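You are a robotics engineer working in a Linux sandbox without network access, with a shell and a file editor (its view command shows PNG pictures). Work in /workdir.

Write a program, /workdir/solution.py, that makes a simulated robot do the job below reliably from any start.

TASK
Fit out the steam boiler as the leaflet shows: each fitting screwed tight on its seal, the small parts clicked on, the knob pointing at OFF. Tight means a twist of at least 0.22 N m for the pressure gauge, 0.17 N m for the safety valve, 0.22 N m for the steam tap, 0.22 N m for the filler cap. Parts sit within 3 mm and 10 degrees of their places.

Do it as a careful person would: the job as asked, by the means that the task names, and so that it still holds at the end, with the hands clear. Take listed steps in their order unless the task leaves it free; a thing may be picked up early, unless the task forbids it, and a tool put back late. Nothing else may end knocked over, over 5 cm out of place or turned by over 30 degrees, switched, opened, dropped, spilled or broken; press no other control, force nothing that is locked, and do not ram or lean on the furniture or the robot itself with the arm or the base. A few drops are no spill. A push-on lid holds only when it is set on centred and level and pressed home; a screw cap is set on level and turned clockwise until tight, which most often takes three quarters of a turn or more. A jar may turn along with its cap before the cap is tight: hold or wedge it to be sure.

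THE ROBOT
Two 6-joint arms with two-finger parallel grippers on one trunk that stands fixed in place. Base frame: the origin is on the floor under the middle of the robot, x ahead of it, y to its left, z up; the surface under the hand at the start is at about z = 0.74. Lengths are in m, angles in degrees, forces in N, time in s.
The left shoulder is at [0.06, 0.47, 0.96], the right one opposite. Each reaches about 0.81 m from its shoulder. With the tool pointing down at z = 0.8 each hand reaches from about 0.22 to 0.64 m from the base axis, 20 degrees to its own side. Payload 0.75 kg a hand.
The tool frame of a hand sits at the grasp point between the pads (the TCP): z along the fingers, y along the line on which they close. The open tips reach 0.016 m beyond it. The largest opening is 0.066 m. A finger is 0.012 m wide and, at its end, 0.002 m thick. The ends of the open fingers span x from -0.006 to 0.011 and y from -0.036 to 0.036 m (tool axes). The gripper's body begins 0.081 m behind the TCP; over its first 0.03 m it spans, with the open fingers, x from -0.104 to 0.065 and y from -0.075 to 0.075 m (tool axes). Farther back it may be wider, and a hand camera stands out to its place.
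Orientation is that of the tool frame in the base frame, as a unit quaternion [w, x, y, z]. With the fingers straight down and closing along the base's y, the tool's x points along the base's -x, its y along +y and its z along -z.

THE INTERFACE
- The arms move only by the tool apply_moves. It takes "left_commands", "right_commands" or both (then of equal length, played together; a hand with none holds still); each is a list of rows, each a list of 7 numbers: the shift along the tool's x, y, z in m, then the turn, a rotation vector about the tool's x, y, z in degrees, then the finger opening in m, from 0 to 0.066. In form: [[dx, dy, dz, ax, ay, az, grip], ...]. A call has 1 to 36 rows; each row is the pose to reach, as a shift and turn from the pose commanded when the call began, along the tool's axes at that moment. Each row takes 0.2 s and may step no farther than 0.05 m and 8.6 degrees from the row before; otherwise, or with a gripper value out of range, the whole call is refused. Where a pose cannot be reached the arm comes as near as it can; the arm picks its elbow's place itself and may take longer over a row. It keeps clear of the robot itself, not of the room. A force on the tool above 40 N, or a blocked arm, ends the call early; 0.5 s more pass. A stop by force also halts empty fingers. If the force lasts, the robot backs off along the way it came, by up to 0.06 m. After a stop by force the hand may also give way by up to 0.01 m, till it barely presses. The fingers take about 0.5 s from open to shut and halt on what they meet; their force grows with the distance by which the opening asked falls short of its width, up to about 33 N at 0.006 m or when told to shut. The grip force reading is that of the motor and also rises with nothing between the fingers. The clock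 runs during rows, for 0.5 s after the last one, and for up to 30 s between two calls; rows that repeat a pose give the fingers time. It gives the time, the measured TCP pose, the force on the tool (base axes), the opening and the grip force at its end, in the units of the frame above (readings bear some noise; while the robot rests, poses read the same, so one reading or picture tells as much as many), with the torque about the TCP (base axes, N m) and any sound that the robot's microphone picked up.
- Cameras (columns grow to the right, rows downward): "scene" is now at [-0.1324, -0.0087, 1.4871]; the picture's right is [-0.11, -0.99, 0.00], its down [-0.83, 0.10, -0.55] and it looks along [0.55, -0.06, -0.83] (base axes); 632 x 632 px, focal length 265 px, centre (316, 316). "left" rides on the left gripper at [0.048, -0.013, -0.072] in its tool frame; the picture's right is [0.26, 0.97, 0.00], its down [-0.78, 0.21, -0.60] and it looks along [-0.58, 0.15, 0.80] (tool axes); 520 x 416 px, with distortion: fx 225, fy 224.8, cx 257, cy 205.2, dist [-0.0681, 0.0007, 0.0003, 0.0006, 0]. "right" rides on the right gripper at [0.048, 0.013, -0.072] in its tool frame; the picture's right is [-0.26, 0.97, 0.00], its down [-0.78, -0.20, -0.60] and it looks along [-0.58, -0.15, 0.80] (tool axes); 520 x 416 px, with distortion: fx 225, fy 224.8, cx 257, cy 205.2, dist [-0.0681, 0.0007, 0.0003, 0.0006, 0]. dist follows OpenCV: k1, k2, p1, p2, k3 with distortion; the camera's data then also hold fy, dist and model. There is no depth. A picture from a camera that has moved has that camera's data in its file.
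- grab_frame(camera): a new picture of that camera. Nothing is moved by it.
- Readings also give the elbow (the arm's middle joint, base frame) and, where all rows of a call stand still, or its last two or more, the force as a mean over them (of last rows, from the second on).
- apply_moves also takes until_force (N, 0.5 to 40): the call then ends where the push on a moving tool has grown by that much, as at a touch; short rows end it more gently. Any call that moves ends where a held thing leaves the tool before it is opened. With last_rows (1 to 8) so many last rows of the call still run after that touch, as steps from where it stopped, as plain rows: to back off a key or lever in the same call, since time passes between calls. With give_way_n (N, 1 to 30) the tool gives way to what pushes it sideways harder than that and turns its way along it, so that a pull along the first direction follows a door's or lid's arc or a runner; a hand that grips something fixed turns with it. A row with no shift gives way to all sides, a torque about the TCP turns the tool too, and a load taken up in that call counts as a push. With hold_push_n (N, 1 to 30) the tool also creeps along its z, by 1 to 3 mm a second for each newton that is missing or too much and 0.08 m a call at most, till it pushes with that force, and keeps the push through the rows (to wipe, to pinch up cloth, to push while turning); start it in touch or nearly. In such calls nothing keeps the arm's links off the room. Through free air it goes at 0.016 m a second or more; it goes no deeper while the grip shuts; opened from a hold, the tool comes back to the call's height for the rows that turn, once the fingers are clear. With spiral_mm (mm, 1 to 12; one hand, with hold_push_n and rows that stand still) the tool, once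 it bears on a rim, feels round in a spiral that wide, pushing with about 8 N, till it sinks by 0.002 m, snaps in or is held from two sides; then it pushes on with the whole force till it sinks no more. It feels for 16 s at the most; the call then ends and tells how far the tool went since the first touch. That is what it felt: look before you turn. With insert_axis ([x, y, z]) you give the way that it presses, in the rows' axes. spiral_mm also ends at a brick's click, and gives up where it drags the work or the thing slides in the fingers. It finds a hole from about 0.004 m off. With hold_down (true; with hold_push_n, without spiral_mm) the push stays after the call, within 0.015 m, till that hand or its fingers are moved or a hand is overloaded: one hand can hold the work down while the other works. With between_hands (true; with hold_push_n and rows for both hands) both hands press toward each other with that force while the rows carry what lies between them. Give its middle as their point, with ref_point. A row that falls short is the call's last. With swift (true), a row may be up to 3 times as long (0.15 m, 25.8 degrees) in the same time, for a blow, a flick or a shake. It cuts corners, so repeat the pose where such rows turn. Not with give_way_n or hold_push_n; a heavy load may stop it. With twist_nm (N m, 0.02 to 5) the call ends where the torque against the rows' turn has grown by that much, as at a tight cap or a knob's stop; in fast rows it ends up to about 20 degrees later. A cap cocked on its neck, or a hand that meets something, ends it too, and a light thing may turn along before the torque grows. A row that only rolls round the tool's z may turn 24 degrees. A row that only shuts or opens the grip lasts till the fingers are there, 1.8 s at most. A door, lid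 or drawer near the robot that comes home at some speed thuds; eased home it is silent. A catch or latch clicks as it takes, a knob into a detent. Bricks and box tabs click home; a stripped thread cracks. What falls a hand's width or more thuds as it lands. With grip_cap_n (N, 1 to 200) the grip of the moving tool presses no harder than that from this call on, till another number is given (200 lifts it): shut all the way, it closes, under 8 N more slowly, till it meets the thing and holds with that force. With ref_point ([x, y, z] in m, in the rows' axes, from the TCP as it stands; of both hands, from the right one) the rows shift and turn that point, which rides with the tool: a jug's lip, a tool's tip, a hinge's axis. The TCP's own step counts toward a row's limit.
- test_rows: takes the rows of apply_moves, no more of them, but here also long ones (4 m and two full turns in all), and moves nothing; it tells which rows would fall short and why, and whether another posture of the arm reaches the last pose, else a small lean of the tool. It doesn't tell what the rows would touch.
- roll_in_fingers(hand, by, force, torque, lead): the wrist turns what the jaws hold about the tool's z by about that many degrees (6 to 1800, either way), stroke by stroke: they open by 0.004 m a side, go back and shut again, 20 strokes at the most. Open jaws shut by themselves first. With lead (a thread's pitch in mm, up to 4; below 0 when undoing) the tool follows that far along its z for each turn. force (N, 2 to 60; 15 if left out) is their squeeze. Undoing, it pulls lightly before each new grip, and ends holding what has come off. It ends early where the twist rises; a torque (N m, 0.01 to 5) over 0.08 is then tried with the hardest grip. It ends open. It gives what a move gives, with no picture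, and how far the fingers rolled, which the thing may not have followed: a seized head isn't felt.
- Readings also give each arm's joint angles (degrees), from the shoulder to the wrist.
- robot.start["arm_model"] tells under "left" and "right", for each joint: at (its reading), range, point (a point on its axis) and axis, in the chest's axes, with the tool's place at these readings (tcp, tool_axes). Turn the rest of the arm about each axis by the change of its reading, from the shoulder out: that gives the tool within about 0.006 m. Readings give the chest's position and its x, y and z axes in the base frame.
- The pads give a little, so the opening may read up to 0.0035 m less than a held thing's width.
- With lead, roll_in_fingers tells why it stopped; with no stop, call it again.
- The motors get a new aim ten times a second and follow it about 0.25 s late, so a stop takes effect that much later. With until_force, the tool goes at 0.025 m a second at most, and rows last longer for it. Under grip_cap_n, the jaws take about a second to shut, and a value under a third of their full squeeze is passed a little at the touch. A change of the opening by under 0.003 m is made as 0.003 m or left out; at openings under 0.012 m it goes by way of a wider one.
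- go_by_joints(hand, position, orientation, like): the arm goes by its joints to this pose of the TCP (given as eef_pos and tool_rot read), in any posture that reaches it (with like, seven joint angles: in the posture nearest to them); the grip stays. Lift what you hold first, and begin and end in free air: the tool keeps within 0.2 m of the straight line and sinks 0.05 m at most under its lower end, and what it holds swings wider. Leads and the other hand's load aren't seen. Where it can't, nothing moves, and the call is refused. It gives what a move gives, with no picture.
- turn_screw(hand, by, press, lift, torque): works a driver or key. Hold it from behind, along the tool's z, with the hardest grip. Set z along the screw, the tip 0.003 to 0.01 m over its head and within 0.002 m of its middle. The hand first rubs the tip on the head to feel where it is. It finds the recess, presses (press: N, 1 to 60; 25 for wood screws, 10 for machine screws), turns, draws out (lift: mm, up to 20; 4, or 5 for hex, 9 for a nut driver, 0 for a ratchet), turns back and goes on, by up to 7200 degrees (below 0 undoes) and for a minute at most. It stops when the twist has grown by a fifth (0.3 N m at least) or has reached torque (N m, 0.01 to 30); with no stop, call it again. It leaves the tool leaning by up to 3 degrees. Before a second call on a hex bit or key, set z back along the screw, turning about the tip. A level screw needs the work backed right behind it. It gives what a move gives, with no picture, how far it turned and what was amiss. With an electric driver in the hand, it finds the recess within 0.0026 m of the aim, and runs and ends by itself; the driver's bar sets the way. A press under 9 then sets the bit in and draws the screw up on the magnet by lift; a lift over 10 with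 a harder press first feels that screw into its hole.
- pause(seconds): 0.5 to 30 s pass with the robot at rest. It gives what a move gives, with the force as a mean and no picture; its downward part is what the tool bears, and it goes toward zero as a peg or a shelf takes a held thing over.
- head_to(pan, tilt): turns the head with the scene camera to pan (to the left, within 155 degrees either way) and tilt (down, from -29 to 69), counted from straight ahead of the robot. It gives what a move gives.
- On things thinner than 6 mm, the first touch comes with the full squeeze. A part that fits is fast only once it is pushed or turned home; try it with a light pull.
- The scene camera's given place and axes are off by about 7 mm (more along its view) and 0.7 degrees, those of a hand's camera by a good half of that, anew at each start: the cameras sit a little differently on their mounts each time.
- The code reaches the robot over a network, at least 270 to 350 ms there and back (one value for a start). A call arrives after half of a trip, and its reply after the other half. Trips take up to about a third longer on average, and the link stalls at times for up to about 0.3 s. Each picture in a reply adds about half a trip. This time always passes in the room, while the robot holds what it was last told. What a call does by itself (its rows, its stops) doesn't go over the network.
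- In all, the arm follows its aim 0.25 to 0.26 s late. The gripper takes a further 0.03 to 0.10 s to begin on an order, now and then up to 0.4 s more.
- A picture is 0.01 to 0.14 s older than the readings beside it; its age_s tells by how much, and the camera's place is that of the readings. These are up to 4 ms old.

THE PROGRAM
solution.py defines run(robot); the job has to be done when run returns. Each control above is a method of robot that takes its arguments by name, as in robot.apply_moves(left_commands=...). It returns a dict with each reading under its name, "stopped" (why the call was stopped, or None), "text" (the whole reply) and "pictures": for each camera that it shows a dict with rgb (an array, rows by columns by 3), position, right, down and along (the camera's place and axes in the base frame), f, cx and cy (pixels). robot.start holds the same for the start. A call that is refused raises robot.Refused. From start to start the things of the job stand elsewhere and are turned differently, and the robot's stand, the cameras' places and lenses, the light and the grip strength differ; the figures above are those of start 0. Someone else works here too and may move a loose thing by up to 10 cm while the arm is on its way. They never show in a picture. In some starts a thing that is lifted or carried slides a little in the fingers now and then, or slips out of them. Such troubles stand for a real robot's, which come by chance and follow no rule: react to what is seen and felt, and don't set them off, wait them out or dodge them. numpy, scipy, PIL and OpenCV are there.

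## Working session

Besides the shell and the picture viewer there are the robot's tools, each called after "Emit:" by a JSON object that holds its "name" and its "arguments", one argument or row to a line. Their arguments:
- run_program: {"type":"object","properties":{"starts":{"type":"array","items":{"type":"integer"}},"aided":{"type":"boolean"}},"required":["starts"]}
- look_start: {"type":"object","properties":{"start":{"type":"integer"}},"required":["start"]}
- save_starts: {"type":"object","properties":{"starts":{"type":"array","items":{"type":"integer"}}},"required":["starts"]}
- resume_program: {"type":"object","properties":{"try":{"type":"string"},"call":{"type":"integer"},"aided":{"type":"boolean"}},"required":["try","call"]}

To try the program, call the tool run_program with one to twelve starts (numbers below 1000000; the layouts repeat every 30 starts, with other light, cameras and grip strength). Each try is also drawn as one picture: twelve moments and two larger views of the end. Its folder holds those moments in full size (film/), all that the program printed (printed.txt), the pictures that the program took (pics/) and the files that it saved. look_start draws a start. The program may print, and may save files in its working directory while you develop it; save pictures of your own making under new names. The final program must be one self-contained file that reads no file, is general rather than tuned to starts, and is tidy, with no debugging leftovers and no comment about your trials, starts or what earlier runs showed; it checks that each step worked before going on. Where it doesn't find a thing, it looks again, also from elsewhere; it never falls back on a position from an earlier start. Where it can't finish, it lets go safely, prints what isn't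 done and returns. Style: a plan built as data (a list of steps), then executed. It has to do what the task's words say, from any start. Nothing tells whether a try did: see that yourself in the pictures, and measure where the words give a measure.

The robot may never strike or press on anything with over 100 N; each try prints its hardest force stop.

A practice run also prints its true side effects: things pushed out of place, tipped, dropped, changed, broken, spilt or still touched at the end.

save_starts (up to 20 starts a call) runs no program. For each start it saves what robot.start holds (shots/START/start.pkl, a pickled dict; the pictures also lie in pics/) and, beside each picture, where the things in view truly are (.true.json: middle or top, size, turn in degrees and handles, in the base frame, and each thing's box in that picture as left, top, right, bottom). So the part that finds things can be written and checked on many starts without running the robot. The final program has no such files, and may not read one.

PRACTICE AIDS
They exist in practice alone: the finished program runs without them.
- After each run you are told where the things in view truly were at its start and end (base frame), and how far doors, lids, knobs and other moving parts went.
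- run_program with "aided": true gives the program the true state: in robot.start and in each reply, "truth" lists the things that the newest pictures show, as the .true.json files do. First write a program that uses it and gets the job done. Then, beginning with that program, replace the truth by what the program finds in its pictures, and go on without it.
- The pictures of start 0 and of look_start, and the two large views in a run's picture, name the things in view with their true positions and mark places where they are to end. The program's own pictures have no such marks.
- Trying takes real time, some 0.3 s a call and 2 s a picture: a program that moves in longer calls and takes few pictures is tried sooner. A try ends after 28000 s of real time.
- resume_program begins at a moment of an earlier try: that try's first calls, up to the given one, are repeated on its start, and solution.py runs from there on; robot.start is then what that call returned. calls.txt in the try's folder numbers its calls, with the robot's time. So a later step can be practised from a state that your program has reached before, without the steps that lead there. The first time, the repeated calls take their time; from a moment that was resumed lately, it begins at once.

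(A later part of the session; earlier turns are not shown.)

```bash
cd /workdir; cat src/c_space.py src/d_solids.py src/f_things.py
```

```text
# ---------------------------------------------------------------------------- free space

TABLE = 0.74


class Bulk:
    """A box or an upright cylinder in its own frame, for keeping clear of."""

    def __init__(self, T, half, round_=False):
        self.T, self.half, self.round = T, np.asarray(half, float), round_
        self.back, self.radius = inverse(T), norm(half)

    def moved(self, T):
        return Bulk(T @ self.T, self.half, self.round)

    def distance(self, points):
        d = np.abs(points @ self.back[:3, :3].T + self.back[:3, 3])
        if self.round:
            d = np.stack([np.hypot(d[..., 0], d[..., 1]), d[..., 2]], -1)
        d -= self.half[-d.shape[-1]:]
        return norm(np.maximum(d, 0), axis=-1) + np.minimum(d.max(-1), 0)

    def surface(self):
        """Points spread over the outside."""
        heights = np.linspace(-1, 1, int(self.half[2] / 0.006) + 2)
        angles = np.radians(np.arange(0, 360, 30))
        ring = np.c_[np.cos(angles), np.sin(angles)] if self.round else \
            np.array([(1, 1), (1, -1), (-1, 1), (-1, -1)])
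        return apply(self.T, np.array([[x, y, z] for z in heights for x, y in ring]) * self.half)


def post(radius, low, high, at=(0, 0)):
    """A cylinder from sizes in mm."""
    return Bulk(shift(at[0] * MM, at[1] * MM, (low + high) / 2 * MM),
                np.array([radius, radius, (high - low) / 2]) * MM, True)


def slab(x, y, z):
    """A box from its spans in mm."""
    spans = np.array([x, y, z]) * MM
    return Bulk(pose(spans.mean(1)), np.diff(spans)[:, 0] / 2)


def finger_section(z):
    """The spans of a finger at z along the tool: across it, and outward from the half opening (mm)."""
    return [np.interp(z, [-55, 16], ends) for ends in ((-26.4, -0.65), (23.35, 9.17), (7.13, 0), (32.9, 1.93))]


def gripper_balls():
    """Balls (x, y, z, radius in mm) that cover one finger, and those that cover the rest of the hand."""
    finger = []
    for z in (16, 11, 5, -2, -10, -19, -29, -40, -52, -66):
        low, high, inner, outer = finger_section(z)
        high = 29 if z < -45 else high
        finger += [(x, y, z, (16 - z) * 0.04) for x in np.linspace(low, high, 3)
                   for y in ((inner, outer) if z > -15 else (inner, (inner + outer) / 2, outer))]
    body = [(x, y, -97, 19) for x in (-16, 16) for y in np.linspace(-62, 62, 7)]
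    body += [(55, y, -88, 18) for y in (-14, 14)] + [(38, 0, -97, 16)]
    body += [(x, y, z, 23) for x, z in ((-100, -124), (-78, -130), (-50, -130)) for y in (-8, 8)]
    body += [(0, 0, z, 48) for z in (-145, -180, -215)]
    return np.array(finger) * MM, np.array(body) * MM


FINGER_BALLS, BODY_BALLS = gripper_balls()


def hand_balls(width):
    finger = FINGER_BALLS + [0, width / 2, 0, 0]
    return np.vstack([finger, finger * [1, -1, 1, 1], BODY_BALLS])


def clearance(tools, balls, bulks, enough=0.03):
    """For each tool pose, the least gap between the balls that ride on it and the table or a bulk."""
    tools = tools.reshape(-1, 4, 4)
    points = apply(tools, balls[:, :3])
    gaps = np.minimum((points[..., 2] - TABLE - balls[:, 3]).min(1), enough)
    coarse = apply(tools, np.array([(0, 0, -0.02), (0, 0, -0.13)]))
    reach = [np.max((norm(balls[:, :3] - (0, 0, z), axis=1) + balls[:, 3])[part], initial=0) + enough
             for z, part in ((-0.02, balls[:, 2] > -0.06), (-0.13, balls[:, 2] <= -0.06))]
    for bulk in bulks:
        near = (bulk.distance(coarse) < reach).any(1) & (gaps > -0.004)
        if near.any():
            gaps[near] = np.minimum(gaps[near], (bulk.distance(points[near]) - balls[:, 3]).min(1))
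    return gaps


def joint_line(a, b):
    count = int(np.max(np.abs(b - a) * [1, 1, 0.8, 0.3, 0.35, 0.2]) / 1.5) + 2
    return np.linspace(a, b, count)


def route(arm, start, goal, balls, bulks, margin=0.025):
    """A joint path that keeps a margin, less only where it leaves its start and nears its goal."""
    ends = arm.tool_at(np.array([start, goal]))
    end_gaps = clearance(ends, balls, bulks)

    def line_is_free(a, b):
        T = arm.tool_at(joint_line(a, b))
        wanted = [gap_ - 0.002 + 0.2 * norm(T[:, :3, 3] - end[:3, 3], axis=1) for gap_, end in zip(end_gaps, ends)]
        return np.all(clearance(T, balls, bulks) >= np.minimum(margin, np.minimum(*wanted)))

    def lifted(q, height):
        T = arm.tool_at(q)
        inward = unit((SHOULDER[arm.side] - T[:3, 3]) * [1, 1, 0])
        options = arm.joints_for(np.array([pose(UP * height + inward * d) @ T for d in np.arange(0, 0.16, 0.015)]))
        return next((option for option in options if slack(option) > -3), q)

    heights = (0, 0.04, 0.08, 0.13, 0.19, 0.26)
    leaving, nearing = ([q if h == 0 else lifted(q, h) for h in heights] for q in (start, goal))
    ways = [[start, leaving[i], nearing[j], goal] for i in range(6) for j in range(6)]
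    ways.sort(key=lambda way: sum(len(joint_line(a, b)) for a, b in zip(way, way[1:])))
    rng = np.random.default_rng(0)
    for _ in range(40):
        via = (start + goal) / 2 + rng.normal(size=6) * [20, 12, 15, 20, 15, 20] + [0, -25, 10, 0, 0, 0]
        ways.append([start, leaving[rng.integers(4)], np.clip(via, LOWEST, HIGHEST), nearing[rng.integers(4)], goal])
    checked = {}
    for way in ways:
        for a, b in zip(way, way[1:]):
            key = a.tobytes() + b.tobytes()
            if key not in checked:
                checked[key] = line_is_free(a, b)
            if not checked[key]:
                break
        else:
            return np.vstack([start] + [joint_line(a, b)[1:] for a, b in zip(way, way[1:])])
    return None


# ---------------------------------------------------------------------------- shapes, as cameras see them

RED, GREEN, BLUE, BRASS, STEEL, GREY, BLACK, WHITE, WOOD, VAGUE, HOLE, NOTHING = range(12)


class Solid:
    """A convex body of one material, lofted through rings of corner points."""

    def __init__(self, rings, material):
        a = np.asarray(rings, float)
        b = np.roll(a, -1, 1)
        count, sides = a.shape[:2]
        self.material, self.rings, self.corners = material, a, a.reshape(-1, 3)
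        self.centre = self.corners.mean(0)
        self.radius = norm(self.corners - self.centre, axis=1).max()
        caps = [np.cross(a[i], b[i]).sum(0) for i in (0, -1)]
        normals = unit(np.vstack([np.cross(b[1:] - a[:-1], a[1:] - b[:-1]).reshape(-1, 3), caps]))
        on_face = np.vstack([((a[1:] + b[:-1]) / 2).reshape(-1, 3), a[0, 0], a[-1, 0]])
        self.normals = normals * np.sign(((on_face - self.centre) * normals).sum(1))[:, None]
        self.offsets = (self.normals * on_face).sum(1)
        walls = np.arange((count - 1) * sides).reshape(count - 1, sides)
        bands = np.vstack([np.full(sides, walls.size), walls, np.full(sides, walls.size + 1)])
        self.start = np.vstack([a.reshape(-1, 3), a[:-1].reshape(-1, 3)])
        self.end = np.vstack([b.reshape(-1, 3), a[1:].reshape(-1, 3)])
        self.faces = np.c_[np.r_[bands[:-1].ravel(), walls.ravel()],
                           np.r_[bands[1:].ravel(), np.roll(walls, 1, 1).ravel()]]

    def moved(self, T):
        return Solid(apply(T, self.rings), self.material)

    def hit(self, eye, rays):
        """Distance along each unit ray to this solid, infinite where the ray misses it."""
        slope = rays @ self.normals.T + 1e-12
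        t = (self.offsets - self.normals @ eye) / slope
        enter = np.where(slope < 0, t, -np.inf).max(1)
        leave = np.where(slope > 0, t, np.inf).min(1)
        return np.where((enter < leave) & (enter > 0), enter, np.inf)

    def outline(self, eye):
        """Start, end and outward direction of the edges that bound this solid as seen from the eye."""
        front = self.normals @ eye > self.offsets
        edges = front[self.faces[:, 0]] != front[self.faces[:, 1]]
        return self.start[edges], self.end[edges], self.normals[self.faces[edges]].sum(1)


def lathe(material, profile, at=(0, 0), sides=24, phase=0.0, frame=None):
    """A turned solid from (radius, height) pairs in mm; with few sides, a prism."""
    angles = np.radians(phase + np.arange(sides) * 360 / sides)
    grow = 1 + 3.3 / sides ** 2 if sides > 10 else 1.0
    rings = np.array([np.c_[at[0] + r * grow * np.cos(angles), at[1] + r * grow * np.sin(angles),
                            np.full(sides, z)] for r, z in profile]) * MM
    return Solid(rings if frame is None else apply(frame, rings), material)


def drum(material, radius, low, high, chamfer=0.0, **placing):
    top = [(radius, high - chamfer), (radius - chamfer, high)] if chamfer else [(radius, high)]
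    return lathe(material, [(radius, low)] + top, **placing)


def loft(material, *sections):
    """A solid through rectangles, each given as (x span, y span, height) in mm."""
    return Solid(np.array([[(x[0], y[0], z), (x[1], y[0], z), (x[1], y[1], z), (x[0], y[1], z)]
                           for x, y, z in sections]) * MM, material)


def block(material, x, y, z):
    return loft(material, (x, y, z[0]), (x, y, z[1]))


def ring(material, inner, outer, height, pieces=18):
    """The pieces of a flat ring, from sizes in mm."""
    angles = np.linspace(0, 2 * np.pi, pieces + 1)
    spokes = np.c_[np.cos(angles), np.sin(angles), 0 * angles] * (1 + 3.3 / pieces ** 2)
    return [Solid((np.array([inner * a, outer * a, outer * b, inner * b]) + [[[0, 0, 0]], [[0, 0, height]]]) * MM,
                  material) for a, b in zip(spokes, spokes[1:])]


def within_cone(centres, radii, rays):
    """Which balls each ray from the origin passes through: one row for a ball."""
    along = np.maximum(centres @ rays.T, 0)
    return (centres ** 2).sum(-1)[..., None] - along ** 2 < np.square(radii)[..., None]


class Shape:
    """Solids that move as one."""

    def __init__(self, *solids):
        self.solids = solids
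        self.centres = np.array([solid.centre for solid in solids])
        self.radii = np.array([solid.radius for solid in solids])
        self.corners = np.vstack([solid.corners for solid in solids])
        self.centre = (self.corners.min(0) + self.corners.max(0)) / 2
        self.radius = norm(self.corners - self.centre, axis=1).max()

    @cached_property
    def skin(self):
        """Points spread evenly over the open faces, with their normals and materials; the length
        of a normal is the point's weight, which makes small patches of a colour count for more."""
        rng, samples = np.random.default_rng(0), []
        hulls = [ConvexHull(solid.corners) for solid in self.solids]
        density = 300 / sum(hull.area for hull in hulls)
        for solid, hull in zip(self.solids, hulls):
            a, b, c = np.moveaxis(solid.corners[hull.simplices], 1, 0)
            areas = np.cumsum(norm(np.cross(b - a, c - a), axis=1)) / 2 * density
            faces = np.searchsorted(areas, np.arange(rng.random(), areas[-1]))
            points = np.einsum('nk,nkd->nd', rng.dirichlet([1, 1, 1], len(faces)), solid.corners[hull.simplices[faces]])
            samples.append(np.c_[points, hull.equations[faces, :3], np.full(len(faces), solid.material)])
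        samples = np.vstack(samples)
        outside = samples[:, :3] + 0.02 * MM * samples[:, 3:6]
        buried = np.any([(outside @ solid.normals.T < solid.offsets).all(1) for solid in self.solids], 0)
        samples = samples[~buried & (samples[:, 6] < VAGUE)]
        materials = samples[:, 6].astype(int)
        return samples[:, :3], samples[:, 3:6] / np.sqrt(np.bincount(materials)[materials, None] + 3), materials


def cast(bodies, rays):
    """Distance and material of what each ray meets first; bodies are (shape, pose in the camera's frame)."""
    distance, material = np.full(len(rays), np.inf), np.full(len(rays), NOTHING)
    for shape, T in bodies:
        near = np.flatnonzero(within_cone(apply(T, shape.centre), shape.radius, rays))
        if not len(near):
            continue
        eye, local = -T[:3, 3] @ T[:3, :3], rays[near] @ T[:3, :3]
        for solid, passes in zip(shape.solids, within_cone(shape.centres - eye, shape.radii, local)):
            if passes.any():
                t, which = solid.hit(eye, local[passes]), near[passes]
                closer = t < distance[which]
                distance[which[closer]], material[which[closer]] = t[closer], solid.material
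    return distance, material


# ---------------------------------------------------------------------------- the things of the job
# Sizes are in mm. A part's frame lies at its lower end, z along its axis; the boiler's on its top face.

BOILER_HEIGHT = 0.100
STUDS = {'GAUGE': (100, 13.6, 4.8, 2.2), 'SAFETY': (0, 15.15, 6.45, 3.75), 'STEAM': (-100, 16.85, 8.2, 5.4)}
SITES = {'WATER': (-36, 100), 'OUTLET': (-36, -105), 'red post': (-10, 30), 'green post': (-56, 30),
         'knob pin': (-39, -35), **{name: (56, stud[0]) for name, stud in STUDS.items()}}


def boiler_marks():
    solids = []
    for y, hexagon, radius, bore in STUDS.values():
        solids += [drum(BRASS, hexagon, 0, 4.6, at=(56, y), sides=6), drum(BRASS, radius, 4.6, 22.8, 0.65, at=(56, y)),
                   drum(HOLE, bore, 22.8, 22.85, at=(56, y), sides=14)]
    for site, colour, disc, radius in (('red post', RED, 11.9, 4.7), ('green post', GREEN, 13.4, 6.3)):
        solids += [drum(colour, disc, 0, 0.3, at=SITES[site]), drum(WHITE, radius, 0.3, 8.6, 0.65, at=SITES[site])]
    water, outlet = {'at': SITES['WATER'], 'sides': 32}, {'at': SITES['OUTLET']}
    return solids + [drum(BRASS, 25.9, 0, 4.6, **water), drum(BRASS, 19.25, 4.6, 30.8, 0.65, **water),
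                     drum(BLACK, 14.15, 30.8, 30.85, **water), drum(STEEL, 2.85, 0, 11.8, 0.65, at=SITES['knob pin']),
                     drum(STEEL, 10.9, 0, 20, **outlet), drum(HOLE, 5.05, 20, 20.05, **outlet)]


BOILER_BOX = loft(GREY, ((-88, 98), (-145.6, 145.6), -86), ((-88, 98), (-145.6, 145.6), -3.4),
                  ((-84.6, 94.6), (-142.2, 142.2), 0))
BOILER_MARKS = Shape(*boiler_marks())
BOILER = Shape(BOILER_BOX, *BOILER_MARKS.solids)
BOILER_FOOT = Shape(block(BLACK, (-91, 101), (-149, 149), (-100, -74)), block(GREY, (-7, 17), (-172, 172), (-100, -94)))
BOILER_BULKS = [slab((-90, 100), (-148, 148), (-100, 0)), slab((-7, 17), (-172, 172), (-100, -93)),
                post(26, 0, 4.6, SITES['WATER']), post(19.3, 0, 31, SITES['WATER']), post(11, 0, 20, SITES['OUTLET']),
                post(4.7, 0, 8.6, SITES['red post']), post(6.3, 0, 8.6, SITES['green post']),
                post(2.9, 0, 12, SITES['knob pin'])]
for y_, hexagon_, radius_, _ in STUDS.values():
    BOILER_BULKS += [post(hexagon_, 0, 4.6, (56, y_)), post(radius_, 0, 23, (56, y_))]

LEAFLET = Shape(block(WHITE, (0, 3), (-210, 210), (0, 306)).moved(rot('y', 30)))
LEAFLET_BULK = slab((-4, 40), (-220, 220), (0, 315)).moved(rot('y', 30))
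OFF_TABLE = Shape(block(GREY, (-3000, 228), (-3000, 3000), (730, 740)),
                  *(block(GREY, (228, 3000), (680 * s, 3000 * s), (730, 740)) for s in (1, -1)))
ROOM_BULKS = [slab((-300, 190), (-900, 900), (700, 850))] + [post(100, 740, 1020, (60, y)) for y in (-470, 470)]

FINGER = [Shape(loft(BLACK, ((-26.4, 23.35), (7.13 * s, 32.9 * s), -55), ((-0.65, 9.17), (0, 1.93 * s), 16)))
          for s in (1, -1)]
KNUCKLE = [Shape(drum(BLACK, 13, 7.5 * s, 31 * s, sides=16, frame=shift(0.0166, 0, -0.0511) @ rot('x', -90)),
                 block(BLACK, (-25, 28), (7.5 * s, 32 * s), (-85, -55))) for s in (1, -1)]


class Thing:
    """Something on the table: how it looks, the room it takes, and how a hand may take it."""

    def __init__(self, name, colour, solids, bulks, tilts=(0,), period=0, hold=None, squeeze=12, reversible=False):
        self.name, self.colour, self.shape, self.bulks = name, colour, Shape(*solids), bulks
        self.tilts = tilts            # of its axis, in the poses in which it can rest; the usual one first
        self.period = period          # its look repeats after this turn about its axis; 0 if it is round
        self.hold = hold              # (height, half width, step between the azimuths at which the jaws fit)
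        self.squeeze = squeeze        # N, with which it is carried
        self.reversible = reversible  # either end may be up
        self.whole = self.shape       # what it looks like with all that it carries at the start
        self.middle = UP * self.shape.skin[0][self.shape.skin[2] == colour, 2].mean()
        self.T, self.fitted = None, False

    @property
    def centre(self):
        return apply(self.T, self.middle)

    def resting(self, tilt, x, y, floor):
        """Its pose when it rests at that tilt with its middle over x, y."""
        T = rot('y', tilt) @ pose(-self.middle)
        return shift(x, y, floor - apply(T, self.shape.corners)[:, 2].min()) @ T


def seal(name, colour, inner, outer):
    return Thing(name, colour, ring(colour, inner, outer, 4), [post(outer, 0, 4)], hold=(2, outer, 0),
                 squeeze=20, reversible=True)


def lens(name, colour, radius):
    return Thing(name, colour, [drum(colour, radius, 0, 17, 0.8)], [post(radius, 0, 17)], (0, 90, 180),
                 hold=(11, radius, 0))


SEAL_PEGS = {'black seal': ((-35, -35), 18.2), 'green seal': ((35, -35), 7.7), 'blue seal': ((35, 40), 4.0),
             'red seal': ((-35, 40), 5.7)}
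PEG_SEATS = {name: shift(x * MM, y * MM, 0.022) for name, ((x, y), _) in SEAL_PEGS.items()}
FITTING_PEGS = [((40, 38), 18), ((-39, 39), 7.5), ((-39, -45), 4.5), ((40, -45), 6)]
SPOUT = shift(z=0.03) @ rot('y', 90)


def make_things():
    """Everything that lies about, in the order in which it is best looked for."""
    board = block(WOOD, (-80, 80), (-80, 80), (0, 10))
    pegs = [solid for at, radius in SEAL_PEGS.values()
            for solid in (drum(WOOD, radius + 3.7, 10, 22, at=at), drum(WOOD, radius, 22, 27.6, at=at))]
    lobes = [drum(RED, 6.4, 0, 16, at=rot('z', a)[:2, 0] * 13.6, sides=14) for a in range(0, 360, 60)]
    things = [
        Thing('seal board', WOOD, [board] + pegs, [slab((-80, 80), (-80, 80), (0, 10))]
              + [post(radius + 3.7, 10, 22, at) for at, radius in SEAL_PEGS.values()], period=360),
        Thing('fitting board', WOOD, [board] + [drum(VAGUE, radius, 10, 20, at=at) for at, radius in FITTING_PEGS],
              [slab((-80, 80), (-80, 80), (0, 10))] + [post(radius, 10, 20, at) for at, radius in FITTING_PEGS],
              period=360),
        Thing('stopper stand', WOOD, [drum(WOOD, 22, 0, 20), drum(HOLE, 5, 20, 20.05)], [post(22, 0, 20)]),
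        seal('black seal', BLACK, 19.8, 25.8), seal('green seal', GREEN, 9.05, 15.05),
        seal('red seal', RED, 7.25, 13.35), seal('blue seal', BLUE, 5.55, 11.75),
        Thing('filler cap', BLACK, [drum(BLACK, 24.6, 0, 46, 0.8, sides=32)], [post(25, 0, 46)], (0, 90, 180),
              hold=(34, 24.8, 0)),
        Thing('pressure gauge', WHITE,
              [drum(BRASS, 11.5, 0, 22, sides=6, phase=30), drum(BRASS, 8.5, 22, 27.5),
               drum(VAGUE, 24.75, 27.5, 45, 1.6, sides=32), drum(WHITE, 22.4, 45, 45.05, sides=32)],
              [post(11.5, 0, 27.5), post(24.8, 27.5, 45)], (0, 65, 180), 60, (36.5, 24.75, 0)),
        Thing('strainer', STEEL,
              [drum(STEEL, 12.5, 0, 22), drum(STEEL, 18, 22, 24, sides=32), block(STEEL, (-7, 7), (-2.5, 2.5), (24, 38))],
              [post(12.5, 0, 22), post(18, 22, 24), slab((-7, 7), (-2.5, 2.5), (24, 38))], (0, 80), 180,
              (32, 2.5, 180)),
        Thing('red handwheel', RED, [drum(RED, 20, 0, 16, sides=6)] + lobes, [post(19, 0, 16)], (0, 90, 180), 60,
              (10, 17.6, 60)),
        Thing('safety valve', BRASS,
              [drum(BRASS, 13, 0, 18, sides=6, phase=30), drum(BRASS, 10.45, 18, 30.1),
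               lathe(BRASS, [(12.5, 30.1), (12.5, 53.8), (6.3, 57)]), drum(RED, 3, 57, 62, sides=14),
               drum(RED, 6.55, 62, 66), drum(HOLE, 6.8, -0.05, 0)],
              [post(12.7, 0, 54), post(6.6, 54, 66)], (89, 0), 60, (41, 12.5, 0)),
        Thing('steam tap', BRASS,
              [drum(BRASS, 14.75, 0, 18, sides=6, phase=30), drum(BRASS, 12.15, 18, 45.9, 0.65),
               drum(STEEL, 2.8, 45.9, 57.5, 0.7, sides=14), drum(HOLE, 8.4, -0.05, 0),
               lathe(BRASS, [(5.1, 10), (5.2, 20), (4, 25.8)], sides=14, frame=SPOUT)],
              [post(14.5, 0, 18), post(12.2, 18, 46), post(3, 46, 58), post(5.5, 0, 26).moved(SPOUT)], (95, 0), 360,
              (40, 12.15, 0)),
        Thing('heat knob', BLACK,
              [drum(BLACK, 16.4, 0, 20, 0.9), block(WHITE, (0.8, 15.1), (-2.15, 2.15), (20, 20.1))],
              [post(16.4, 0, 20)], (0, 90, 180), 360, (12, 16.4, 0)),
        Thing('blue stopper', BLUE, [lathe(STEEL, [(3.2, 0), (4.2, 1), (4.2, 16.2)]), drum(BLUE, 10, 16.2, 36, 0.7)],
              [post(4.2, 0, 16), post(10, 16, 36)], (91, 180), hold=(27, 10, 0)),
        lens('green lens', GREEN, 10), lens('red lens', RED, 8.5)]
    things = {thing.name: thing for thing in things}
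    things['seal board'].whole = Shape(board, *pegs, *(solid.moved(seat) for name, seat in PEG_SEATS.items()
                                                       for solid in things[name].shape.solids))
    return things
```

```bash
cd /workdir; cat src/e_vision.py
```

```text
# ---------------------------------------------------------------------------- fitting shapes to pictures

TONES = np.array([(1 / 3, 1 / 3, 1 / 3), (1, -1, 0), (0.5, 0.5, -1)])


def material_maps(rgb):
    """For each material, how much each pixel looks like it, from 0 to 255."""
    r, g, b = cv2.split(cv2.GaussianBlur(rgb.astype(np.float32) / 255, (0, 0), 0.7))
    high, low = np.maximum(np.maximum(r, g), b), np.minimum(np.minimum(r, g), b)
    scale = high + 0.06
    red = ramp((r - g - np.maximum(g - b, 0)) / scale, 0.18, 0.36)
    yellow = (g - b) / (g + 0.03)
    gleam = ramp(g / scale, 0.82, 0.88) * ramp(yellow, 0.08, 0.18) * ramp(r, 0.8, 0.95)
    brass = np.maximum(ramp(yellow, 0.41, 0.55) * (r > 0.9 * g) * (r < 2.2 * g), gleam)
    colourless = ramp((high - low + 0.5 * (r - b)) / scale, 0.42, 0.24)
    brown = ramp((r - b) / scale, 0.15, 0.3) * (1 - red) * (1 - brass) * (r > g)
    level = np.quantile(r[brown > 0.9], 0.5) if (brown > 0.9).any() else 0.5
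    level = np.clip(level, 0.38, 0.62)
    grey = colourless * ramp(high, 0.13, 0.24)
    dark = np.maximum(ramp(high, 0.27, 0.17), ramp(high / cv2.blur(scale, (15, 15)), 0.72, 0.52))
    black = np.maximum(colourless * ramp(high, 0.75, 0.45), 0.8 * dark * (1 - brass) * (1 - red))
    maps = {RED: red, GREEN: ramp((g - np.maximum(r, b)) / scale, 0.05, 0.22), BLUE: ramp((b - r) / scale, 0.25, 0.45),
            BRASS: brass, STEEL: grey, GREY: grey, BLACK: black,
            WHITE: colourless * ramp(low, 0.5, 0.72), WOOD: brown * ramp(r / level, 1.25, 1.5), VAGUE: 0 * r, HOLE: 0 * r,
            NOTHING: brown * (1 - black)}
    return np.array([(maps[material] * 255).astype(np.uint8) for material in range(NOTHING + 1)])


class View:
    """One picture and the lens that took it."""

    def __init__(self, picture):
        self.rgb = np.ascontiguousarray(picture['rgb'], np.uint8)
        self.size = np.array(self.rgb.shape[1::-1])
        self.focal = np.array([picture['f'], picture.get('fy', picture['f'])])
        self.middle = np.array([picture['cx'], picture['cy']])
        self.distortion = picture.get('dist', np.zeros(5))
        self.maps = material_maps(self.rgb)

    def project(self, points):
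        x, y = np.moveaxis(points[..., :2] / np.maximum(points[..., 2:], 1e-3), -1, 0)
        k1, k2, p1, p2 = self.distortion[:4]
        square = np.minimum(x * x + y * y, 3.6)
        radial = 1 + square * (k1 + k2 * square)
        return np.stack([x * radial + 2 * p1 * x * y + p2 * (square + 2 * x * x),
                         y * radial + 2 * p2 * x * y + p1 * (square + 2 * y * y)], -1) * self.focal + self.middle

    def rays(self, pixels):
        rays = np.c_[(pixels - self.middle) / self.focal, np.ones(len(pixels))]
        for _ in range(8):
            rays[:, :2] += (pixels - self.project(rays)) / self.focal
        return unit(rays)

    def contains(self, pixels, border=4):
        return ((pixels > border) & (pixels < self.size - 1 - border)).all(-1)

    def cells(self, pixels, cell=1):
        """Row and column indices of the cells that hold these pixels."""
        index = ((np.clip(pixels, 0, self.size - 1) + 0.5) / cell).astype(int)
        return index[..., 1], index[..., 0]

    def likeness(self, materials, pixels):
        return self.maps[(materials, *self.cells(pixels))] / 255


class Backdrop:
    """What the known bodies hide in a view, and which colours they account for."""
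    CELL = 4

    def __init__(self, view, bodies):
        columns, rows = -(-view.size // self.CELL)
        pixels = (np.mgrid[:rows, :columns][::-1].reshape(2, -1).T + 0.5) * self.CELL - 0.5
        distance, material = (a.reshape(rows, columns) for a in cast(bodies, view.rays(pixels)))
        self.view, self.distance = view, distance
        colourless = (STEEL, GREY, BLACK, WHITE)
        self.fresh = np.array([cv2.erode((~np.isin(material, colourless if kind in colourless else kind))
                                         .astype(np.uint8), np.ones((3, 3))) for kind in range(NOTHING + 1)])

    def evidence(self, points, materials):
        """For points in the camera's frame: whether each would show, and whether its material shows there."""
        pixels = self.view.project(points)
        cells = self.view.cells(pixels, self.CELL)
        shows = self.view.contains(pixels) & (self.distance[cells] > norm(points, axis=-1) * 0.95 - 0.004)
        return shows * self.fresh[(materials, *cells)], self.view.likeness(materials, pixels)

    def overlap(self, shape, poses):
        """How well the shape, at each pose, covers pixels of its own colours: 1 at best, 0 where unseen."""
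        points, normals, materials = shape.skin
        points = apply(poses, points)
        facing = np.maximum(-(normals @ np.swapaxes(poses[:, :3, :3], 1, 2) * unit(points)).sum(-1), 0)
        shows, likeness = self.evidence(points, materials)
        return (facing * shows * (likeness - 0.35) / 0.65).sum(1) / (facing.sum(1) + 1e-9)


def search(score, covariance, seeds=None, rounds=8):
    """The parameters that score best near any of the seeds, bred from the best so far in ever smaller steps."""
    rng = np.random.default_rng(0)
    root = np.linalg.cholesky(covariance)
    seeds = np.zeros((1, len(root))) if seeds is None else seeds
    kept = np.c_[np.zeros(seeds.shape), seeds, score(seeds)]
    for i in range(rounds):
        young = np.resize(kept, (max(160, 3 * len(kept)), kept.shape[1]))
        z, seed = np.split(young[:, :-1], 2, axis=1)
        z += rng.normal(size=z.shape) * (rng.random(z.shape) < 0.6) * 1.2 * 0.7 ** i
        young[:, -1] = score(seed + z @ root.T) - 0.006 * (z ** 2).sum(1)
        kept = np.vstack([kept, young])
        kept = kept[np.argsort(-kept[:, -1])[:max(4, 32 >> i // 2)]]
    z, seed = np.split(kept[0, :-1], 2)
    return seed + root @ z, kept[0, -1]


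class Outline:
    """The open outline of a shape in a view, and the picture's edges that lie nearest to it."""

    def __init__(self, view, shape, T, others, reach):
        eye = -T[:3, 3] @ T[:3, :3]
        edges = [solid.outline(eye) for solid in shape.solids]
        inner = np.repeat([solid.material for solid in shape.solids], [len(edge[0]) for edge in edges])
        start, end, outward = (np.vstack(column) for column in zip(*edges))
        start, end, outward = apply(T, start), apply(T, end), outward @ T[:3, :3].T
        lengths = norm(np.cross(unit(start), unit(end)), axis=1) * view.focal[0]
        marks = np.arange(1.0, lengths.sum(), max(2.5, lengths.sum() / 700))
        i = np.searchsorted(np.cumsum(lengths), marks)
        points = end[i] + ((np.cumsum(lengths)[i] - marks) / lengths[i])[:, None] * (start - end)[i]
        framed = view.contains(view.project(points)) & (points[:, 2] > 0.55 * norm(points[:, :2], axis=1))
        points, i = points[framed], i[framed]
        side = unit(np.cross(points, (end - start)[i]))
        side *= np.sign((side * outward[i]).sum(1) + 1e-12)[:, None] / view.focal[0]
        rays = np.vstack([unit(unit(points) + k * side) for k in (-1.5, 0.3, 1.5)])
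        distance, material = (a.reshape(3, -1) for a in cast([(shape, T)] + others, rays))
        depth = norm(points, axis=1)
        open_ = (material[0] == inner[i]) & (material[2] != inner[i]) & (material[1] == material[2]) \
            & (distance[1] > depth - 0.0015) & (distance[2] > depth - 0.006)
        self.points, self.count = points[open_], open_.sum()
        if self.count:
            self.match(view, unit(end - start)[i][open_], side[open_], inner[i][open_], material[2][open_], reach)

    def match(self, view, tangent, side, inner, outer, reach):
        pixels = view.project(self.points)
        along = unit(view.project(self.points + 1e-4 * tangent) - pixels)
        across = along[:, ::-1] * [1, -1]
        across *= np.sign(((view.project(self.points + 0.02 * side) - pixels) * across).sum(1))[:, None]
        steps = np.arange(-reach - 2, reach + 2.01, 0.5)
        line = pixels[:, None] + steps[:, None] * across[:, None]
        tones = sum(cv2.remap(view.rgb, (line + k * along[:, None]).astype(np.float32), None, cv2.INTER_CUBIC,
                              borderMode=cv2.BORDER_REPLICATE) / 765 for k in (-0.8, 0, 0.8)) @ TONES.T
        slope = norm(tones[:, 2:] - tones[:, :-2], axis=2)
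        before, here, after = slope[:, 2:-4], slope[:, 3:-3], slope[:, 4:-2]
        fall = [maps[:, :-8] - maps[:, 8:] for maps in (view.likeness(m[:, None], line) for m in (inner, outer))]
        contrast = np.clip(np.maximum(fall[0], 0.5 * (fall[0] - fall[1])), 0, 1)
        merit = here / (here + 0.08) * (0.4 + 0.6 * contrast) * np.exp(-0.5 * (steps[4:-4] / (0.8 * reach)) ** 2)
        merit *= (here >= before) & (here > after)
        best = np.arange(self.count), merit.argmax(1)
        a, b, c = before[best], here[best], after[best]
        self.offset = steps[4:-4][best[1]] + 0.25 * np.clip((a - c) / (a - 2 * b + c - 1e-9), -2, 2)
        self.weight = (merit[best] > 0) * b ** 2 / (b ** 2 + 0.04 ** 2) * (0.4 + 0.6 * contrast[best])
        moves = [np.broadcast_to(axis, self.points.shape) for axis in np.eye(3)]
        moves += [np.radians(np.cross(axis, self.points)) for axis in np.eye(3)]
        self.rates = np.stack([((view.project(self.points + 1e-6 * move) - pixels) * across).sum(1) * 1e6
                               for move in moves], 1)

    @property
    def support(self):
        """How many points of the outline lie on an edge of the right colours."""
        return (self.weight * np.exp(-(self.offset / 1.2) ** 2)).sum() if self.count else 0.0


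VIEW_DOUBT = np.diag([0.15 * MM] * 3 + [0.07] * 3) ** 2


def fit(targets, covariance, x=None, reaches=(6, 5, 4, 3, 2, 2)):
    """Moves parameters till outlines lie on edges. A target is (view, shape, place, other bodies), where
    place(x) is the shape's pose in that view. Returns the parameters, their covariance and the outlines."""
    prior = np.linalg.inv(covariance)
    x = np.zeros(len(prior)) if x is None else x
    probe = np.sqrt(np.diag(covariance)) * 1e-3
    for reach in reaches:
        outlines, terms = [], []
        for view, shape, place, others in targets:
            poses = place(np.vstack([x, x + np.diag(probe)]))
            outlines.append(Outline(view, shape, poses[0], others, reach))
            if outlines[-1].count > 5:
                moves = poses[1:] @ inverse(poses[0])
                terms.append((outlines[-1], np.c_[moves[:, :3, 3], turn_of(moves[:, :3, :3])].T / probe))
        twists = [np.zeros(6) for _ in terms]
        for width in (0.8, 0.5, 0.35, 0.3):
            information, pull, sums = prior.copy(), -prior @ x, []
            for (outline, chain), twist in zip(terms, twists):
                weight = outline.weight / (1 + ((outline.rates @ twist - outline.offset) / (width * reach)) ** 2) ** 2
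                H, g = outline.rates.T @ (weight[:, None] * outline.rates), outline.rates.T @ (weight * outline.offset)
                soften = np.linalg.inv(np.eye(6) + H @ VIEW_DOUBT)
                sums.append((soften @ H, soften @ g))
                information += chain.T @ sums[-1][0] @ chain
                pull += chain.T @ sums[-1][1]
            step = np.linalg.solve(information, pull)
            twists = [chain @ step + VIEW_DOUBT @ (g - H @ chain @ step) for (_, chain), (H, g) in zip(terms, sums)]
        x = x + step
    return x, np.linalg.inv(information), outlines


def agreement(outlines):
    """The share of the outlines that the pictures bear out."""
    return sum(outline.support for outline in outlines) / (sum(outline.count for outline in outlines) + 10)


def vary(T, centre, x):
    """T turned about its own z by x[6], then nudged by x[:6] about a centre given in its own frame."""
    return nudge(T, x[..., :6], apply(T, centre)) @ rot('z', x[..., 6])
```

```bash
cd /workdir; cat src/g_world.py src/h_moves.py
```

```text
# ---------------------------------------------------------------------------- what is known of the scene

# The unknowns of the calibration, with their usual sizes: for each arm its joint offsets, its camera's
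# mount and its footing; then the height and tilt of the robot's stand, and the boiler's shift and turn.
ARM_DOUBT = [1.0, 0.6, 0.6, 3.0, 2.0, 3.5] + [3.5 * MM] * 3 + [0.35] * 3 + [1.5 * MM] * 3 + [0.15] * 2
DOUBT = np.diag(ARM_DOUBT * 2 + [2 * MM, 0.3, 0.3, 0.012, 0.012, 1.2]) ** 2
OWN = {'left': slice(0, 17), 'right': slice(17, 34)}
CELL = 0.004
AZIMUTHS = np.arange(0, 360, 15)
LIKELY, SURE = 0.38, 0.72
GRID = np.stack(np.meshgrid(np.arange(0.235, 0.83, CELL), np.arange(-0.66, 0.66, CELL), indexing='ij'), -1)


def from_above(side, point, tilt=0.0, azimuth=0.0, roll=0.0):
    """A tool pose pointing down at a point, leaning outward from the shoulder or by an azimuth from that."""
    outward = heading(np.asarray(point) - SHOULDER[side])
    return shift(*np.moveaxis(point, -1, 0)) @ rot('z', outward + azimuth) @ rot('y', 180 - tilt) @ rot('z', roll)


class World:
    """The arms' true joint angles, the boiler's place and the things' places, all worked out from pictures."""

    def __init__(self, robot):
        self.robot = robot
        self.arms = {side: Arm(robot, side) for side in SIDES}
        self.things = make_things()
        self.views, self.rng = [], np.random.default_rng(0)
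        self.errors, self.doubt = np.zeros(len(DOUBT)), DOUBT
        self.first_views = {}
        self.boiler_guess = self.leaflet = None

    # The calibration

    def mount(self, side, errors):
        return nudge(nominal_mount(side), errors[..., OWN[side]][..., 6:12])

    def stand(self, side, errors):
        zero = 0 * errors[..., :1]
        footing = nudge(np.eye(4), np.concatenate([errors[..., OWN[side]][..., 12:], zero], -1), SHOULDER[side])
        whole = np.concatenate([zero, zero, errors[..., 34:37], zero], -1)
        return nudge(np.eye(4), whole, np.array([0.45, 0, TABLE])) @ footing

    def camera(self, view, errors=None):
        errors = self.errors if errors is None else errors
        tool = forward(view.side, view.read + errors[..., OWN[view.side]][..., :6])
        return self.stand(view.side, errors) @ tool @ self.mount(view.side, errors)

    def boiler_at(self, errors):
        return shift(errors[..., 37], errors[..., 38]) @ self.boiler_guess @ rot('z', errors[..., 39])

    @property
    def boiler(self):
        return self.boiler_at(self.errors)

    def adopt(self, errors, doubt):
        self.errors, self.doubt = errors, doubt
        for side, arm in self.arms.items():
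            arm.offset, arm.mount, arm.stand = errors[OWN[side]][:6], self.mount(side, errors), self.stand(side, errors)

    def calibrate(self, targets, search_with=(), least=0.25):
        """Updates the calibration from (view, shape, place, others), if the pictures bear the fit out."""
        targets = [(view, shape, lambda x, place=place: place(self.errors + x), others)
                   for view, shape, place, others in targets]
        start, reaches = None, (3, 2, 2)
        if search_with:
            backdrops = [Backdrop(view, others) for view, _, _, others in targets]
            seeds = self.rng.multivariate_normal(0 * self.errors, 0.6 * self.doubt, 500)
            start, _ = search(lambda x: np.mean([backdrop.overlap(shape, target[2](x)) for backdrop, target, shapes
                                                 in zip(backdrops, targets, search_with) for shape in shapes], 0),
                              0.3 * self.doubt, seeds, rounds=10)
            reaches = (9, 7, 5, 4, 3, 2, 2)
        x, doubt, outlines = fit(targets, self.doubt, start, reaches)
        trusted = bool(agreement(outlines) > least and sum(outline.support for outline in outlines) > 40)
        if trusted:
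            self.adopt(self.errors + x, doubt)
        return trusted

    def finger_targets(self, view):
        return [(view, finger, lambda errors, s=s: inverse(self.mount(view.side, errors)) @ shift(y=s * view.width / 2),
                 self.hand_bodies(view)[2:]) for finger, s in zip(FINGER, (1, -1))]

    def boiler_target(self, view):
        others = [body for body in self.bodies(view) if body[0] is not BOILER]
        return view, BOILER, lambda errors: inverse(self.camera(view, errors)) @ self.boiler_at(errors), others

    def calibrate_mount(self, view):
        """Fits the camera's mount to the open fingers in its picture."""
        self.first_views[view.side] = view
        found = self.calibrate(self.finger_targets(view), [[finger] for finger in FINGER])
        clear = np.isinf(Backdrop(view, self.hand_bodies(view)).distance)
        view.past_fingers = cv2.erode(clear.astype(np.uint8), np.ones((7, 7))) > 0
        return found

    def calibrate_on_boiler(self, view, searching=False):
        view.shows_boiler = self.calibrate([self.boiler_target(view)], [[BOILER, BOILER_MARKS]] * searching)
        return view.shows_boiler

    def calibrate_afresh(self, views):
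        """Solves for the whole calibration from all these views at once."""
        targets = [self.boiler_target(view) for view in views if view.shows_boiler]
        targets += [target for view in views for target in self.finger_targets(view)]
        errors, doubt, _ = fit(targets, DOUBT, self.errors, (4, 3, 2, 2))
        self.adopt(errors, doubt)

    def find_fixtures(self, picture):
        """A first place for the boiler, and the leaflet's, from a picture of the head camera."""
        view = View(picture)
        back = inverse(pose(picture['position'], np.array([picture['right'], picture['down'], picture['along']]).T))
        backdrop = Backdrop(view, [])

        def place(x, height):
            return shift(x[..., 0], x[..., 1], height + x[..., 2]) @ rot('z', x[..., 3])

        def locate(shapes, xs, ys, height, turn_doubt):
            seeds = np.array([(x, y, 0, 0) for x in xs for y in ys])
            doubt = np.diag([0.008, 0.008, 0.005, turn_doubt]) ** 2
            x, score = search(lambda x: np.mean([backdrop.overlap(shape, back @ place(x, height))
                                                 for shape in shapes], 0), doubt, seeds)
            x += fit([(view, shapes[0], lambda dx: back @ place(x + dx, height), [])], doubt)[0]
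            return place(x * [1, 1, 0, 1], height), score

        across = np.arange(-0.2, 0.21, 0.012)
        boiler, score = locate([BOILER, BOILER_MARKS], np.arange(0.36, 0.61, 0.012), across, TABLE + BOILER_HEIGHT, 1)
        self.boiler_guess = pose(boiler[:3, 3])
        self.leaflet = locate([LEAFLET], np.arange(0.64, 0.79, 0.02), across[::2], TABLE, 4)[0]
        return score > 0.25

    # What stands where

    def placed(self, without=()):
        held = [arm.held for arm in self.arms.values()]
        return [thing for thing in self.things.values()
                if thing.T is not None and thing not in without and thing not in held]

    def bulks(self, without=()):
        bulks = ROOM_BULKS + [LEAFLET_BULK.moved(self.leaflet)] + [bulk.moved(self.boiler) for bulk in BOILER_BULKS]
        return bulks + [bulk.moved(thing.T) for thing in self.placed(without) for bulk in thing.bulks]

    def hand_bodies(self, view):
        back = inverse(self.arms[view.side].mount)
        return [(shape, back @ shift(y=s * view.width / 2)) for pair in (FINGER, KNUCKLE)
                for shape, s in zip(pair, (1, -1))]

    def bodies(self, view, without=()):
        """All known bodies in the frame of a view's camera."""
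        back = inverse(self.camera(view))
        bodies = self.hand_bodies(view) + [(BOILER, back @ self.boiler), (BOILER_FOOT, back @ self.boiler),
                                           (LEAFLET, back @ self.leaflet), (OFF_TABLE, back)]
        if view.held is not None and view.held not in without:
            bodies.append((view.held.shape, inverse(self.arms[view.side].mount) @ view.in_hand))
        return bodies + [(thing.shape, back @ thing.T) for thing in self.placed(without)]

    def floor(self, xy):
        """The height of what a thing would rest on at these places."""
        supports = [BOILER_BULKS[0].moved(self.boiler)]
        supports += [bulk.moved(thing.T) for thing in self.placed() if thing.colour == WOOD for bulk in thing.bulks]
        height = np.full(xy.shape[:-1], TABLE)
        for bulk in supports:
            inside = bulk.distance(np.concatenate([xy, np.full(height.shape + (1,), bulk.T[2, 3])], -1)) < 0
            height = np.maximum(height, inside * (bulk.T[2, 3] + bulk.half[2]))
        return height

    # Looking

    def view_of(self, arm, picture):
        view = View(picture)
        view.side, view.read, view.width = arm.side, arm.read, arm.width
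        view.held, view.in_hand = arm.held, arm.in_hand
        self.views = self.views[-29:] + [view]
        return view

    def look(self, arm):
        return self.view_of(arm, self.robot.grab_frame(camera=arm.side)['pictures'][arm.side])

    def sharpness(self, side, camera, points, distance):
        """From 0 to 1, how well a hand's camera at that pose shows each point, past its open fingers."""
        view = self.first_views[side]
        local = apply(inverse(camera), points)
        pixels, far = view.project(local), norm(local, axis=1)
        shows = view.contains(pixels, 20) & (local[:, 2] > 0.6 * far) & view.past_fingers[view.cells(pixels, 4)]
        rays = unit(points - camera[:3, 3])
        for solid, T in ((BOILER_BOX, self.boiler), (LEAFLET.solids[0], self.leaflet)):
            shows &= solid.hit(apply(inverse(T), camera[:3, 3]), rays @ T[:3, :3]) > far
        return shows * np.minimum(1, (distance / far) ** 2) * ramp(-rays[:, 2], 0.2, 0.65)

    def coverage(self, views, points, distance):
        return sum(self.sharpness(view.side, self.camera(view), points, distance) for view in views)

    def vantage(self, arm, points, worth, distance, bulks, unlike=()):
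        """How much of what is worth seeing an empty hand's camera can show, and from which joint angles;
        postures like those of the given views count less."""
        count, uniform = 2000, self.rng.uniform
        back = uniform(0.7, 1.25, count) * distance - 0.075
        tools = from_above(arm.side, points[self.rng.choice(len(points), count, p=worth / worth.sum())],
                           uniform(0, 55, count), uniform(-130, 130, count), uniform(-180, 180, count)) \
            @ shift(uniform(-0.05, 0.4, count) * back - 0.01, 0, -back)
        q = arm.joints_for(tools)
        usable = np.flatnonzero((slack(q) > 2) & (tools[:, 1, 3] * SIGN[arm.side] > -0.15))[:250]
        if len(usable):
            usable = usable[clearance(tools[usable], hand_balls(WIDE), bulks) > 0.022][:110]
        gains = np.array([worth @ self.sharpness(arm.side, tools[i] @ arm.mount, points, distance) for i in usable])
        gains /= 1 + np.abs(q[usable] - arm.q).max(1) / 700
        for view in unlike:
            gains *= ramp(norm((q[usable] - view.read) * [2, 1.5, 1.5, 1, 1, 0.7], axis=1), 10, 130)
        return (gains.max(), q[usable[gains.argmax()]]) if len(gains) else (0.0, None)

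    # Finding things

    def refine(self, thing, T, views, doubt, shape=None, reaches=(6, 5, 4, 3, 2, 2)):
        """The pose near T at which the thing's outline lies on the pictures' edges, and how well it does."""
        shape, centre = shape or thing.shape, thing.middle
        scenes = [(view, inverse(self.camera(view)), self.bodies(view, [thing])) for view in views]
        x, _, outlines = fit([(view, shape, lambda x, back=back: back @ vary(T, centre, x), others)
                              for view, back, others in scenes], np.diag(doubt) ** 2, reaches=reaches)
        return vary(T, centre, x), outlines

    def best_spin(self, thing, T, views, shape):
        """T turned about its axis to where a spout, a mark or a corner shows."""
        spins = [T @ rot('z', angle) for angle in np.arange(0, thing.period, 90 if thing.colour == WOOD else 20)]
        scenes = [(view, inverse(self.camera(view)), self.bodies(view, [thing])) for view in views]
        return max(spins or [T], key=lambda spin: sum(Outline(view, shape, back @ spin, others, 3).support
                                                      for view, back, others in scenes))

    def rest_doubt(self, thing, T, spread, swing):
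        """How far a resting thing may be from T, in the order of vary(); on level ground its tilt is known."""
        rim = apply(T, thing.middle)[:2] + thing.shape.radius * rot('z', AZIMUTHS)[:, :2, 0]
        uneven = thing.colour != WOOD and thing.name not in PEG_SEATS and np.ptp(self.floor(rim)) > 0.003
        lying = abs(T[2, 2]) < 0.8
        tipping = 4 if uneven else 2 if lying else 0.3
        return np.array([spread, spread, (4 if uneven else 2) * MM, tipping, tipping, swing if lying else 0.1, 10])

    def sightings(self, thing, backdrops):
        """The places where most views show a patch of the thing's colour."""
        height = thing.resting(thing.tilts[0], 0, 0, 0)
        height = apply(height, thing.shape.skin[0][thing.shape.skin[2] == thing.colour])[:, 2].mean()
        points = np.dstack([GRID, self.floor(GRID) + height])
        seen = weight = 0
        for backdrop in backdrops:
            local = apply(inverse(self.camera(backdrop.view)), points)
            shows, likeness = backdrop.evidence(local, thing.colour)
            shows = shows / (norm(local, axis=-1) ** 2 + 0.05) * 0.1
            seen, weight = seen + shows * likeness, weight + shows
        size = 0.4 * thing.shape.radius / CELL
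        near, wide = (cv2.GaussianBlur(seen / (weight + 0.15), (0, 0), size * k) for k in (1, 2.5))
        response = near - 0.7 * wide
        peaks = (response == cv2.dilate(response, np.ones((2 * int(2 * size) + 3,) * 2))) & (response > 0.06)
        return GRID[peaks][np.argsort(-response[peaks])[:4]]

    def try_at(self, thing, xy, tilt, backdrops):
        """The merit of the best pose for the thing resting near xy at that tilt, and that pose."""
        T, shape = thing.resting(tilt, *xy, self.floor(xy)), thing.whole
        probes = apply(T, shape.centre) + 0.6 * shape.radius * np.vstack([np.eye(3), -np.eye(3)[:2]])
        shown = [self.coverage([backdrop.view], probes, 0.1).mean() for backdrop in backdrops]
        backdrops = [backdrops[i] for i in np.argsort(shown)[::-1][:3] if shown[i] > 0.15 * max(shown)]
        if not backdrops:
            return 0.0, None
        views, lying = [backdrop.view for backdrop in backdrops], 20 < tilt < 160
        backs = [inverse(self.camera(view)) for view in views]

        def overlap(poses):
            return np.mean([backdrop.overlap(shape, back @ poses) for backdrop, back in zip(backdrops, backs)], 0)

        yaws, spins = range(0, 360 if lying else 1, 20), range(0, thing.period or 1, 90 if lying else 15)
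        seeds = np.array([(0, 0, 0, 0, 0, yaw, spin) for yaw in yaws for spin in spins], float)
        doubt = self.rest_doubt(thing, T, 0.002 + 0.12 * shape.radius, 12)
        x, score = search(lambda x: overlap(vary(T, thing.middle, x)), np.diag(doubt) ** 2, seeds)
        best = (0.0, None)
        for flip in (0, 180)[:1 + lying]:
            if score > 0.1 and best[0] < SURE:
                found, _ = self.refine(thing, vary(T, thing.middle, x + flip * np.eye(7)[5]), views, doubt, shape, (6, 4))
                found = self.best_spin(thing, found, views, shape)
                found, outlines = self.refine(thing, found, views, doubt, shape, (4, 3, 2))
                merit = agreement(outlines) + 0.3 * overlap(found[None])[0] - 0.05 * (tilt != thing.tilts[0])
                best = max(best, (merit, found), key=lambda claim: claim[0])
        return best

    def claim(self, thing, backdrops):
        """The merit of the thing's likeliest pose in these views, and that pose."""
        places, board = list(self.sightings(thing, backdrops)), self.things['seal board']
        if thing.name in PEG_SEATS and board.T is not None:
            places.insert(0, (board.T @ PEG_SEATS[thing.name])[:2, 3])
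        best = (0.0, None)
        for tilt in thing.tilts:
            for xy in places:
                if best[0] < SURE:
                    best = max(best, self.try_at(thing, xy, tilt, backdrops), key=lambda found: found[0])
        return best

    def identify(self, views):
        """Places the things that are not yet placed: the wooden ones in turn, then whichever shows best."""
        missing = [thing for thing in self.things.values() if thing.T is None]
        for group in [[t] for t in missing if t.colour == WOOD] + [[t for t in missing if t.colour != WOOD]]:
            claims = {}
            while group:
                if len(claims) < len(group):
                    backdrops = [Backdrop(view, self.bodies(view)) for view in views]
                    claims.update({thing: self.claim(thing, backdrops) for thing in group if thing not in claims})
                winner = max(group, key=lambda thing: claims[thing][0])
                for thing in group: thing.merit = claims[thing][0]
                if claims[winner][0] < LIKELY:
                    break
                winner.T = claims.pop(winner)[1]
                group.remove(winner)
                claims = {thing: (merit, T) for thing, (merit, T) in claims.items() if T is None or norm(
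                    apply(T, thing.middle) - winner.centre) > 0.7 * (thing.shape.radius + winner.shape.radius)}


# ---------------------------------------------------------------------------- getting about and looking round

UNKNOWN_CLUTTER = slab((230, 900), (-700, 700), (740, 815))
SURVEY_POINTS = GRID[::7, ::7].reshape(-1, 2)


class Mover(World):
    """Moves one arm at a time, while the other waits aside."""

    def rest_posture(self, side):
        return solve(side, from_above(side, [0.30, 0.42 * SIGN[side], 1.06]))

    def balls(self, arm):
        balls = hand_balls(max(arm.grip, arm.width))
        if arm.held is None:
            return balls
        points = np.vstack([bulk.moved(arm.in_hand).surface() for bulk in arm.held.bulks])
        return np.vstack([balls, np.c_[points, np.full(len(points), 0.002)]])

    def go(self, arm, q, bulks=None):
        """Takes an arm to these joint angles by a free way."""
        for other in self.arms.values():
            if other is not arm and np.abs(other.q - self.rest_posture(other.side))[:3].max() > 12:
                self.travel(other, self.rest_posture(other.side), bulks)
        self.travel(arm, q, bulks)

    def travel(self, arm, q, bulks):
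        bulks = self.bulks() if bulks is None else bulks
        if not arm.in_step:
            arm.jump(arm.q)
        for margin in (0.028, 0.015, 0.006):
            path = route(arm, arm.q, q, self.balls(arm), bulks, margin)
            if path is not None:
                break
        else:
            raise Trouble(f'no free way for the {arm.side} arm')
        if not arm.follow(path[1:], pace=0.9 if margin > 0.02 else 0.5):
            raise Trouble(f'the {arm.side} arm was stopped on its way')

    def sweep(self, arm, points, worth, views, distance, most, bulks):
        """Takes pictures of those points that the views so far show least, while that pays."""
        for _ in range(most):
            wanted = worth * 0.3 ** self.coverage(views, points, distance)
            gain, q = self.vantage(arm, points, wanted, distance, bulks)
            if gain < 0.02 * worth.sum():
                return
            self.go(arm, q, bulks)
            views.append(self.look(arm))
            self.calibrate_on_boiler(views[-1])

    def survey(self):
        """Calibrates both arms on the boiler and finds what lies on the table."""
        views = [self.view_of(arm, self.robot.start['pictures'][side]) for side, arm in self.arms.items()]
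        for view in views:
            self.calibrate_mount(view)
        for side, arm in self.arms.items():
            arm.jump(self.rest_posture(side))
        if not self.find_fixtures(self.robot.grab_frame(camera='scene')['pictures']['scene']):
            raise Trouble('the boiler is not in sight')
        for view in views:
            self.calibrate_on_boiler(view, searching=True)
        table = np.c_[SURVEY_POINTS, self.floor(SURVEY_POINTS) + 0.015]
        for side, arm in self.arms.items():
            own = [view for view in views if view.side == side and view.shows_boiler]
            for distance in (0.3, 0.24, 0.22, 0.2, 0.2, 0.24, 0.24):
                if len(own) < 5:
                    marks, bulks = apply(self.boiler, BOILER_MARKS.centres), self.bulks() + [UNKNOWN_CLUTTER]
                    self.go(arm, self.vantage(arm, marks + 0.005 * UP, np.ones(len(marks)), distance, bulks, own)[1], bulks)
                    views.append(self.look(arm))
                    own += [views[-1]] * self.calibrate_on_boiler(views[-1], searching=len(own) < 4)
            if len(own) < 4:
                raise Trouble(f'the {side} camera cannot make out the boiler')
            worth = ramp(table[:, 1] * SIGN[side], -0.08, 0.02) * (norm(table - SHOULDER[side], axis=1) < 0.8) \
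                * (table[:, 2] < 0.8) * (LEAFLET_BULK.moved(self.leaflet).distance(table) > 0.02)
            self.sweep(arm, table, worth * ramp(np.abs(table[:, 1]), 0.7, 0.55), views, 0.3, 7, bulks)
        self.calibrate_afresh(views)
        self.identify(views)
```

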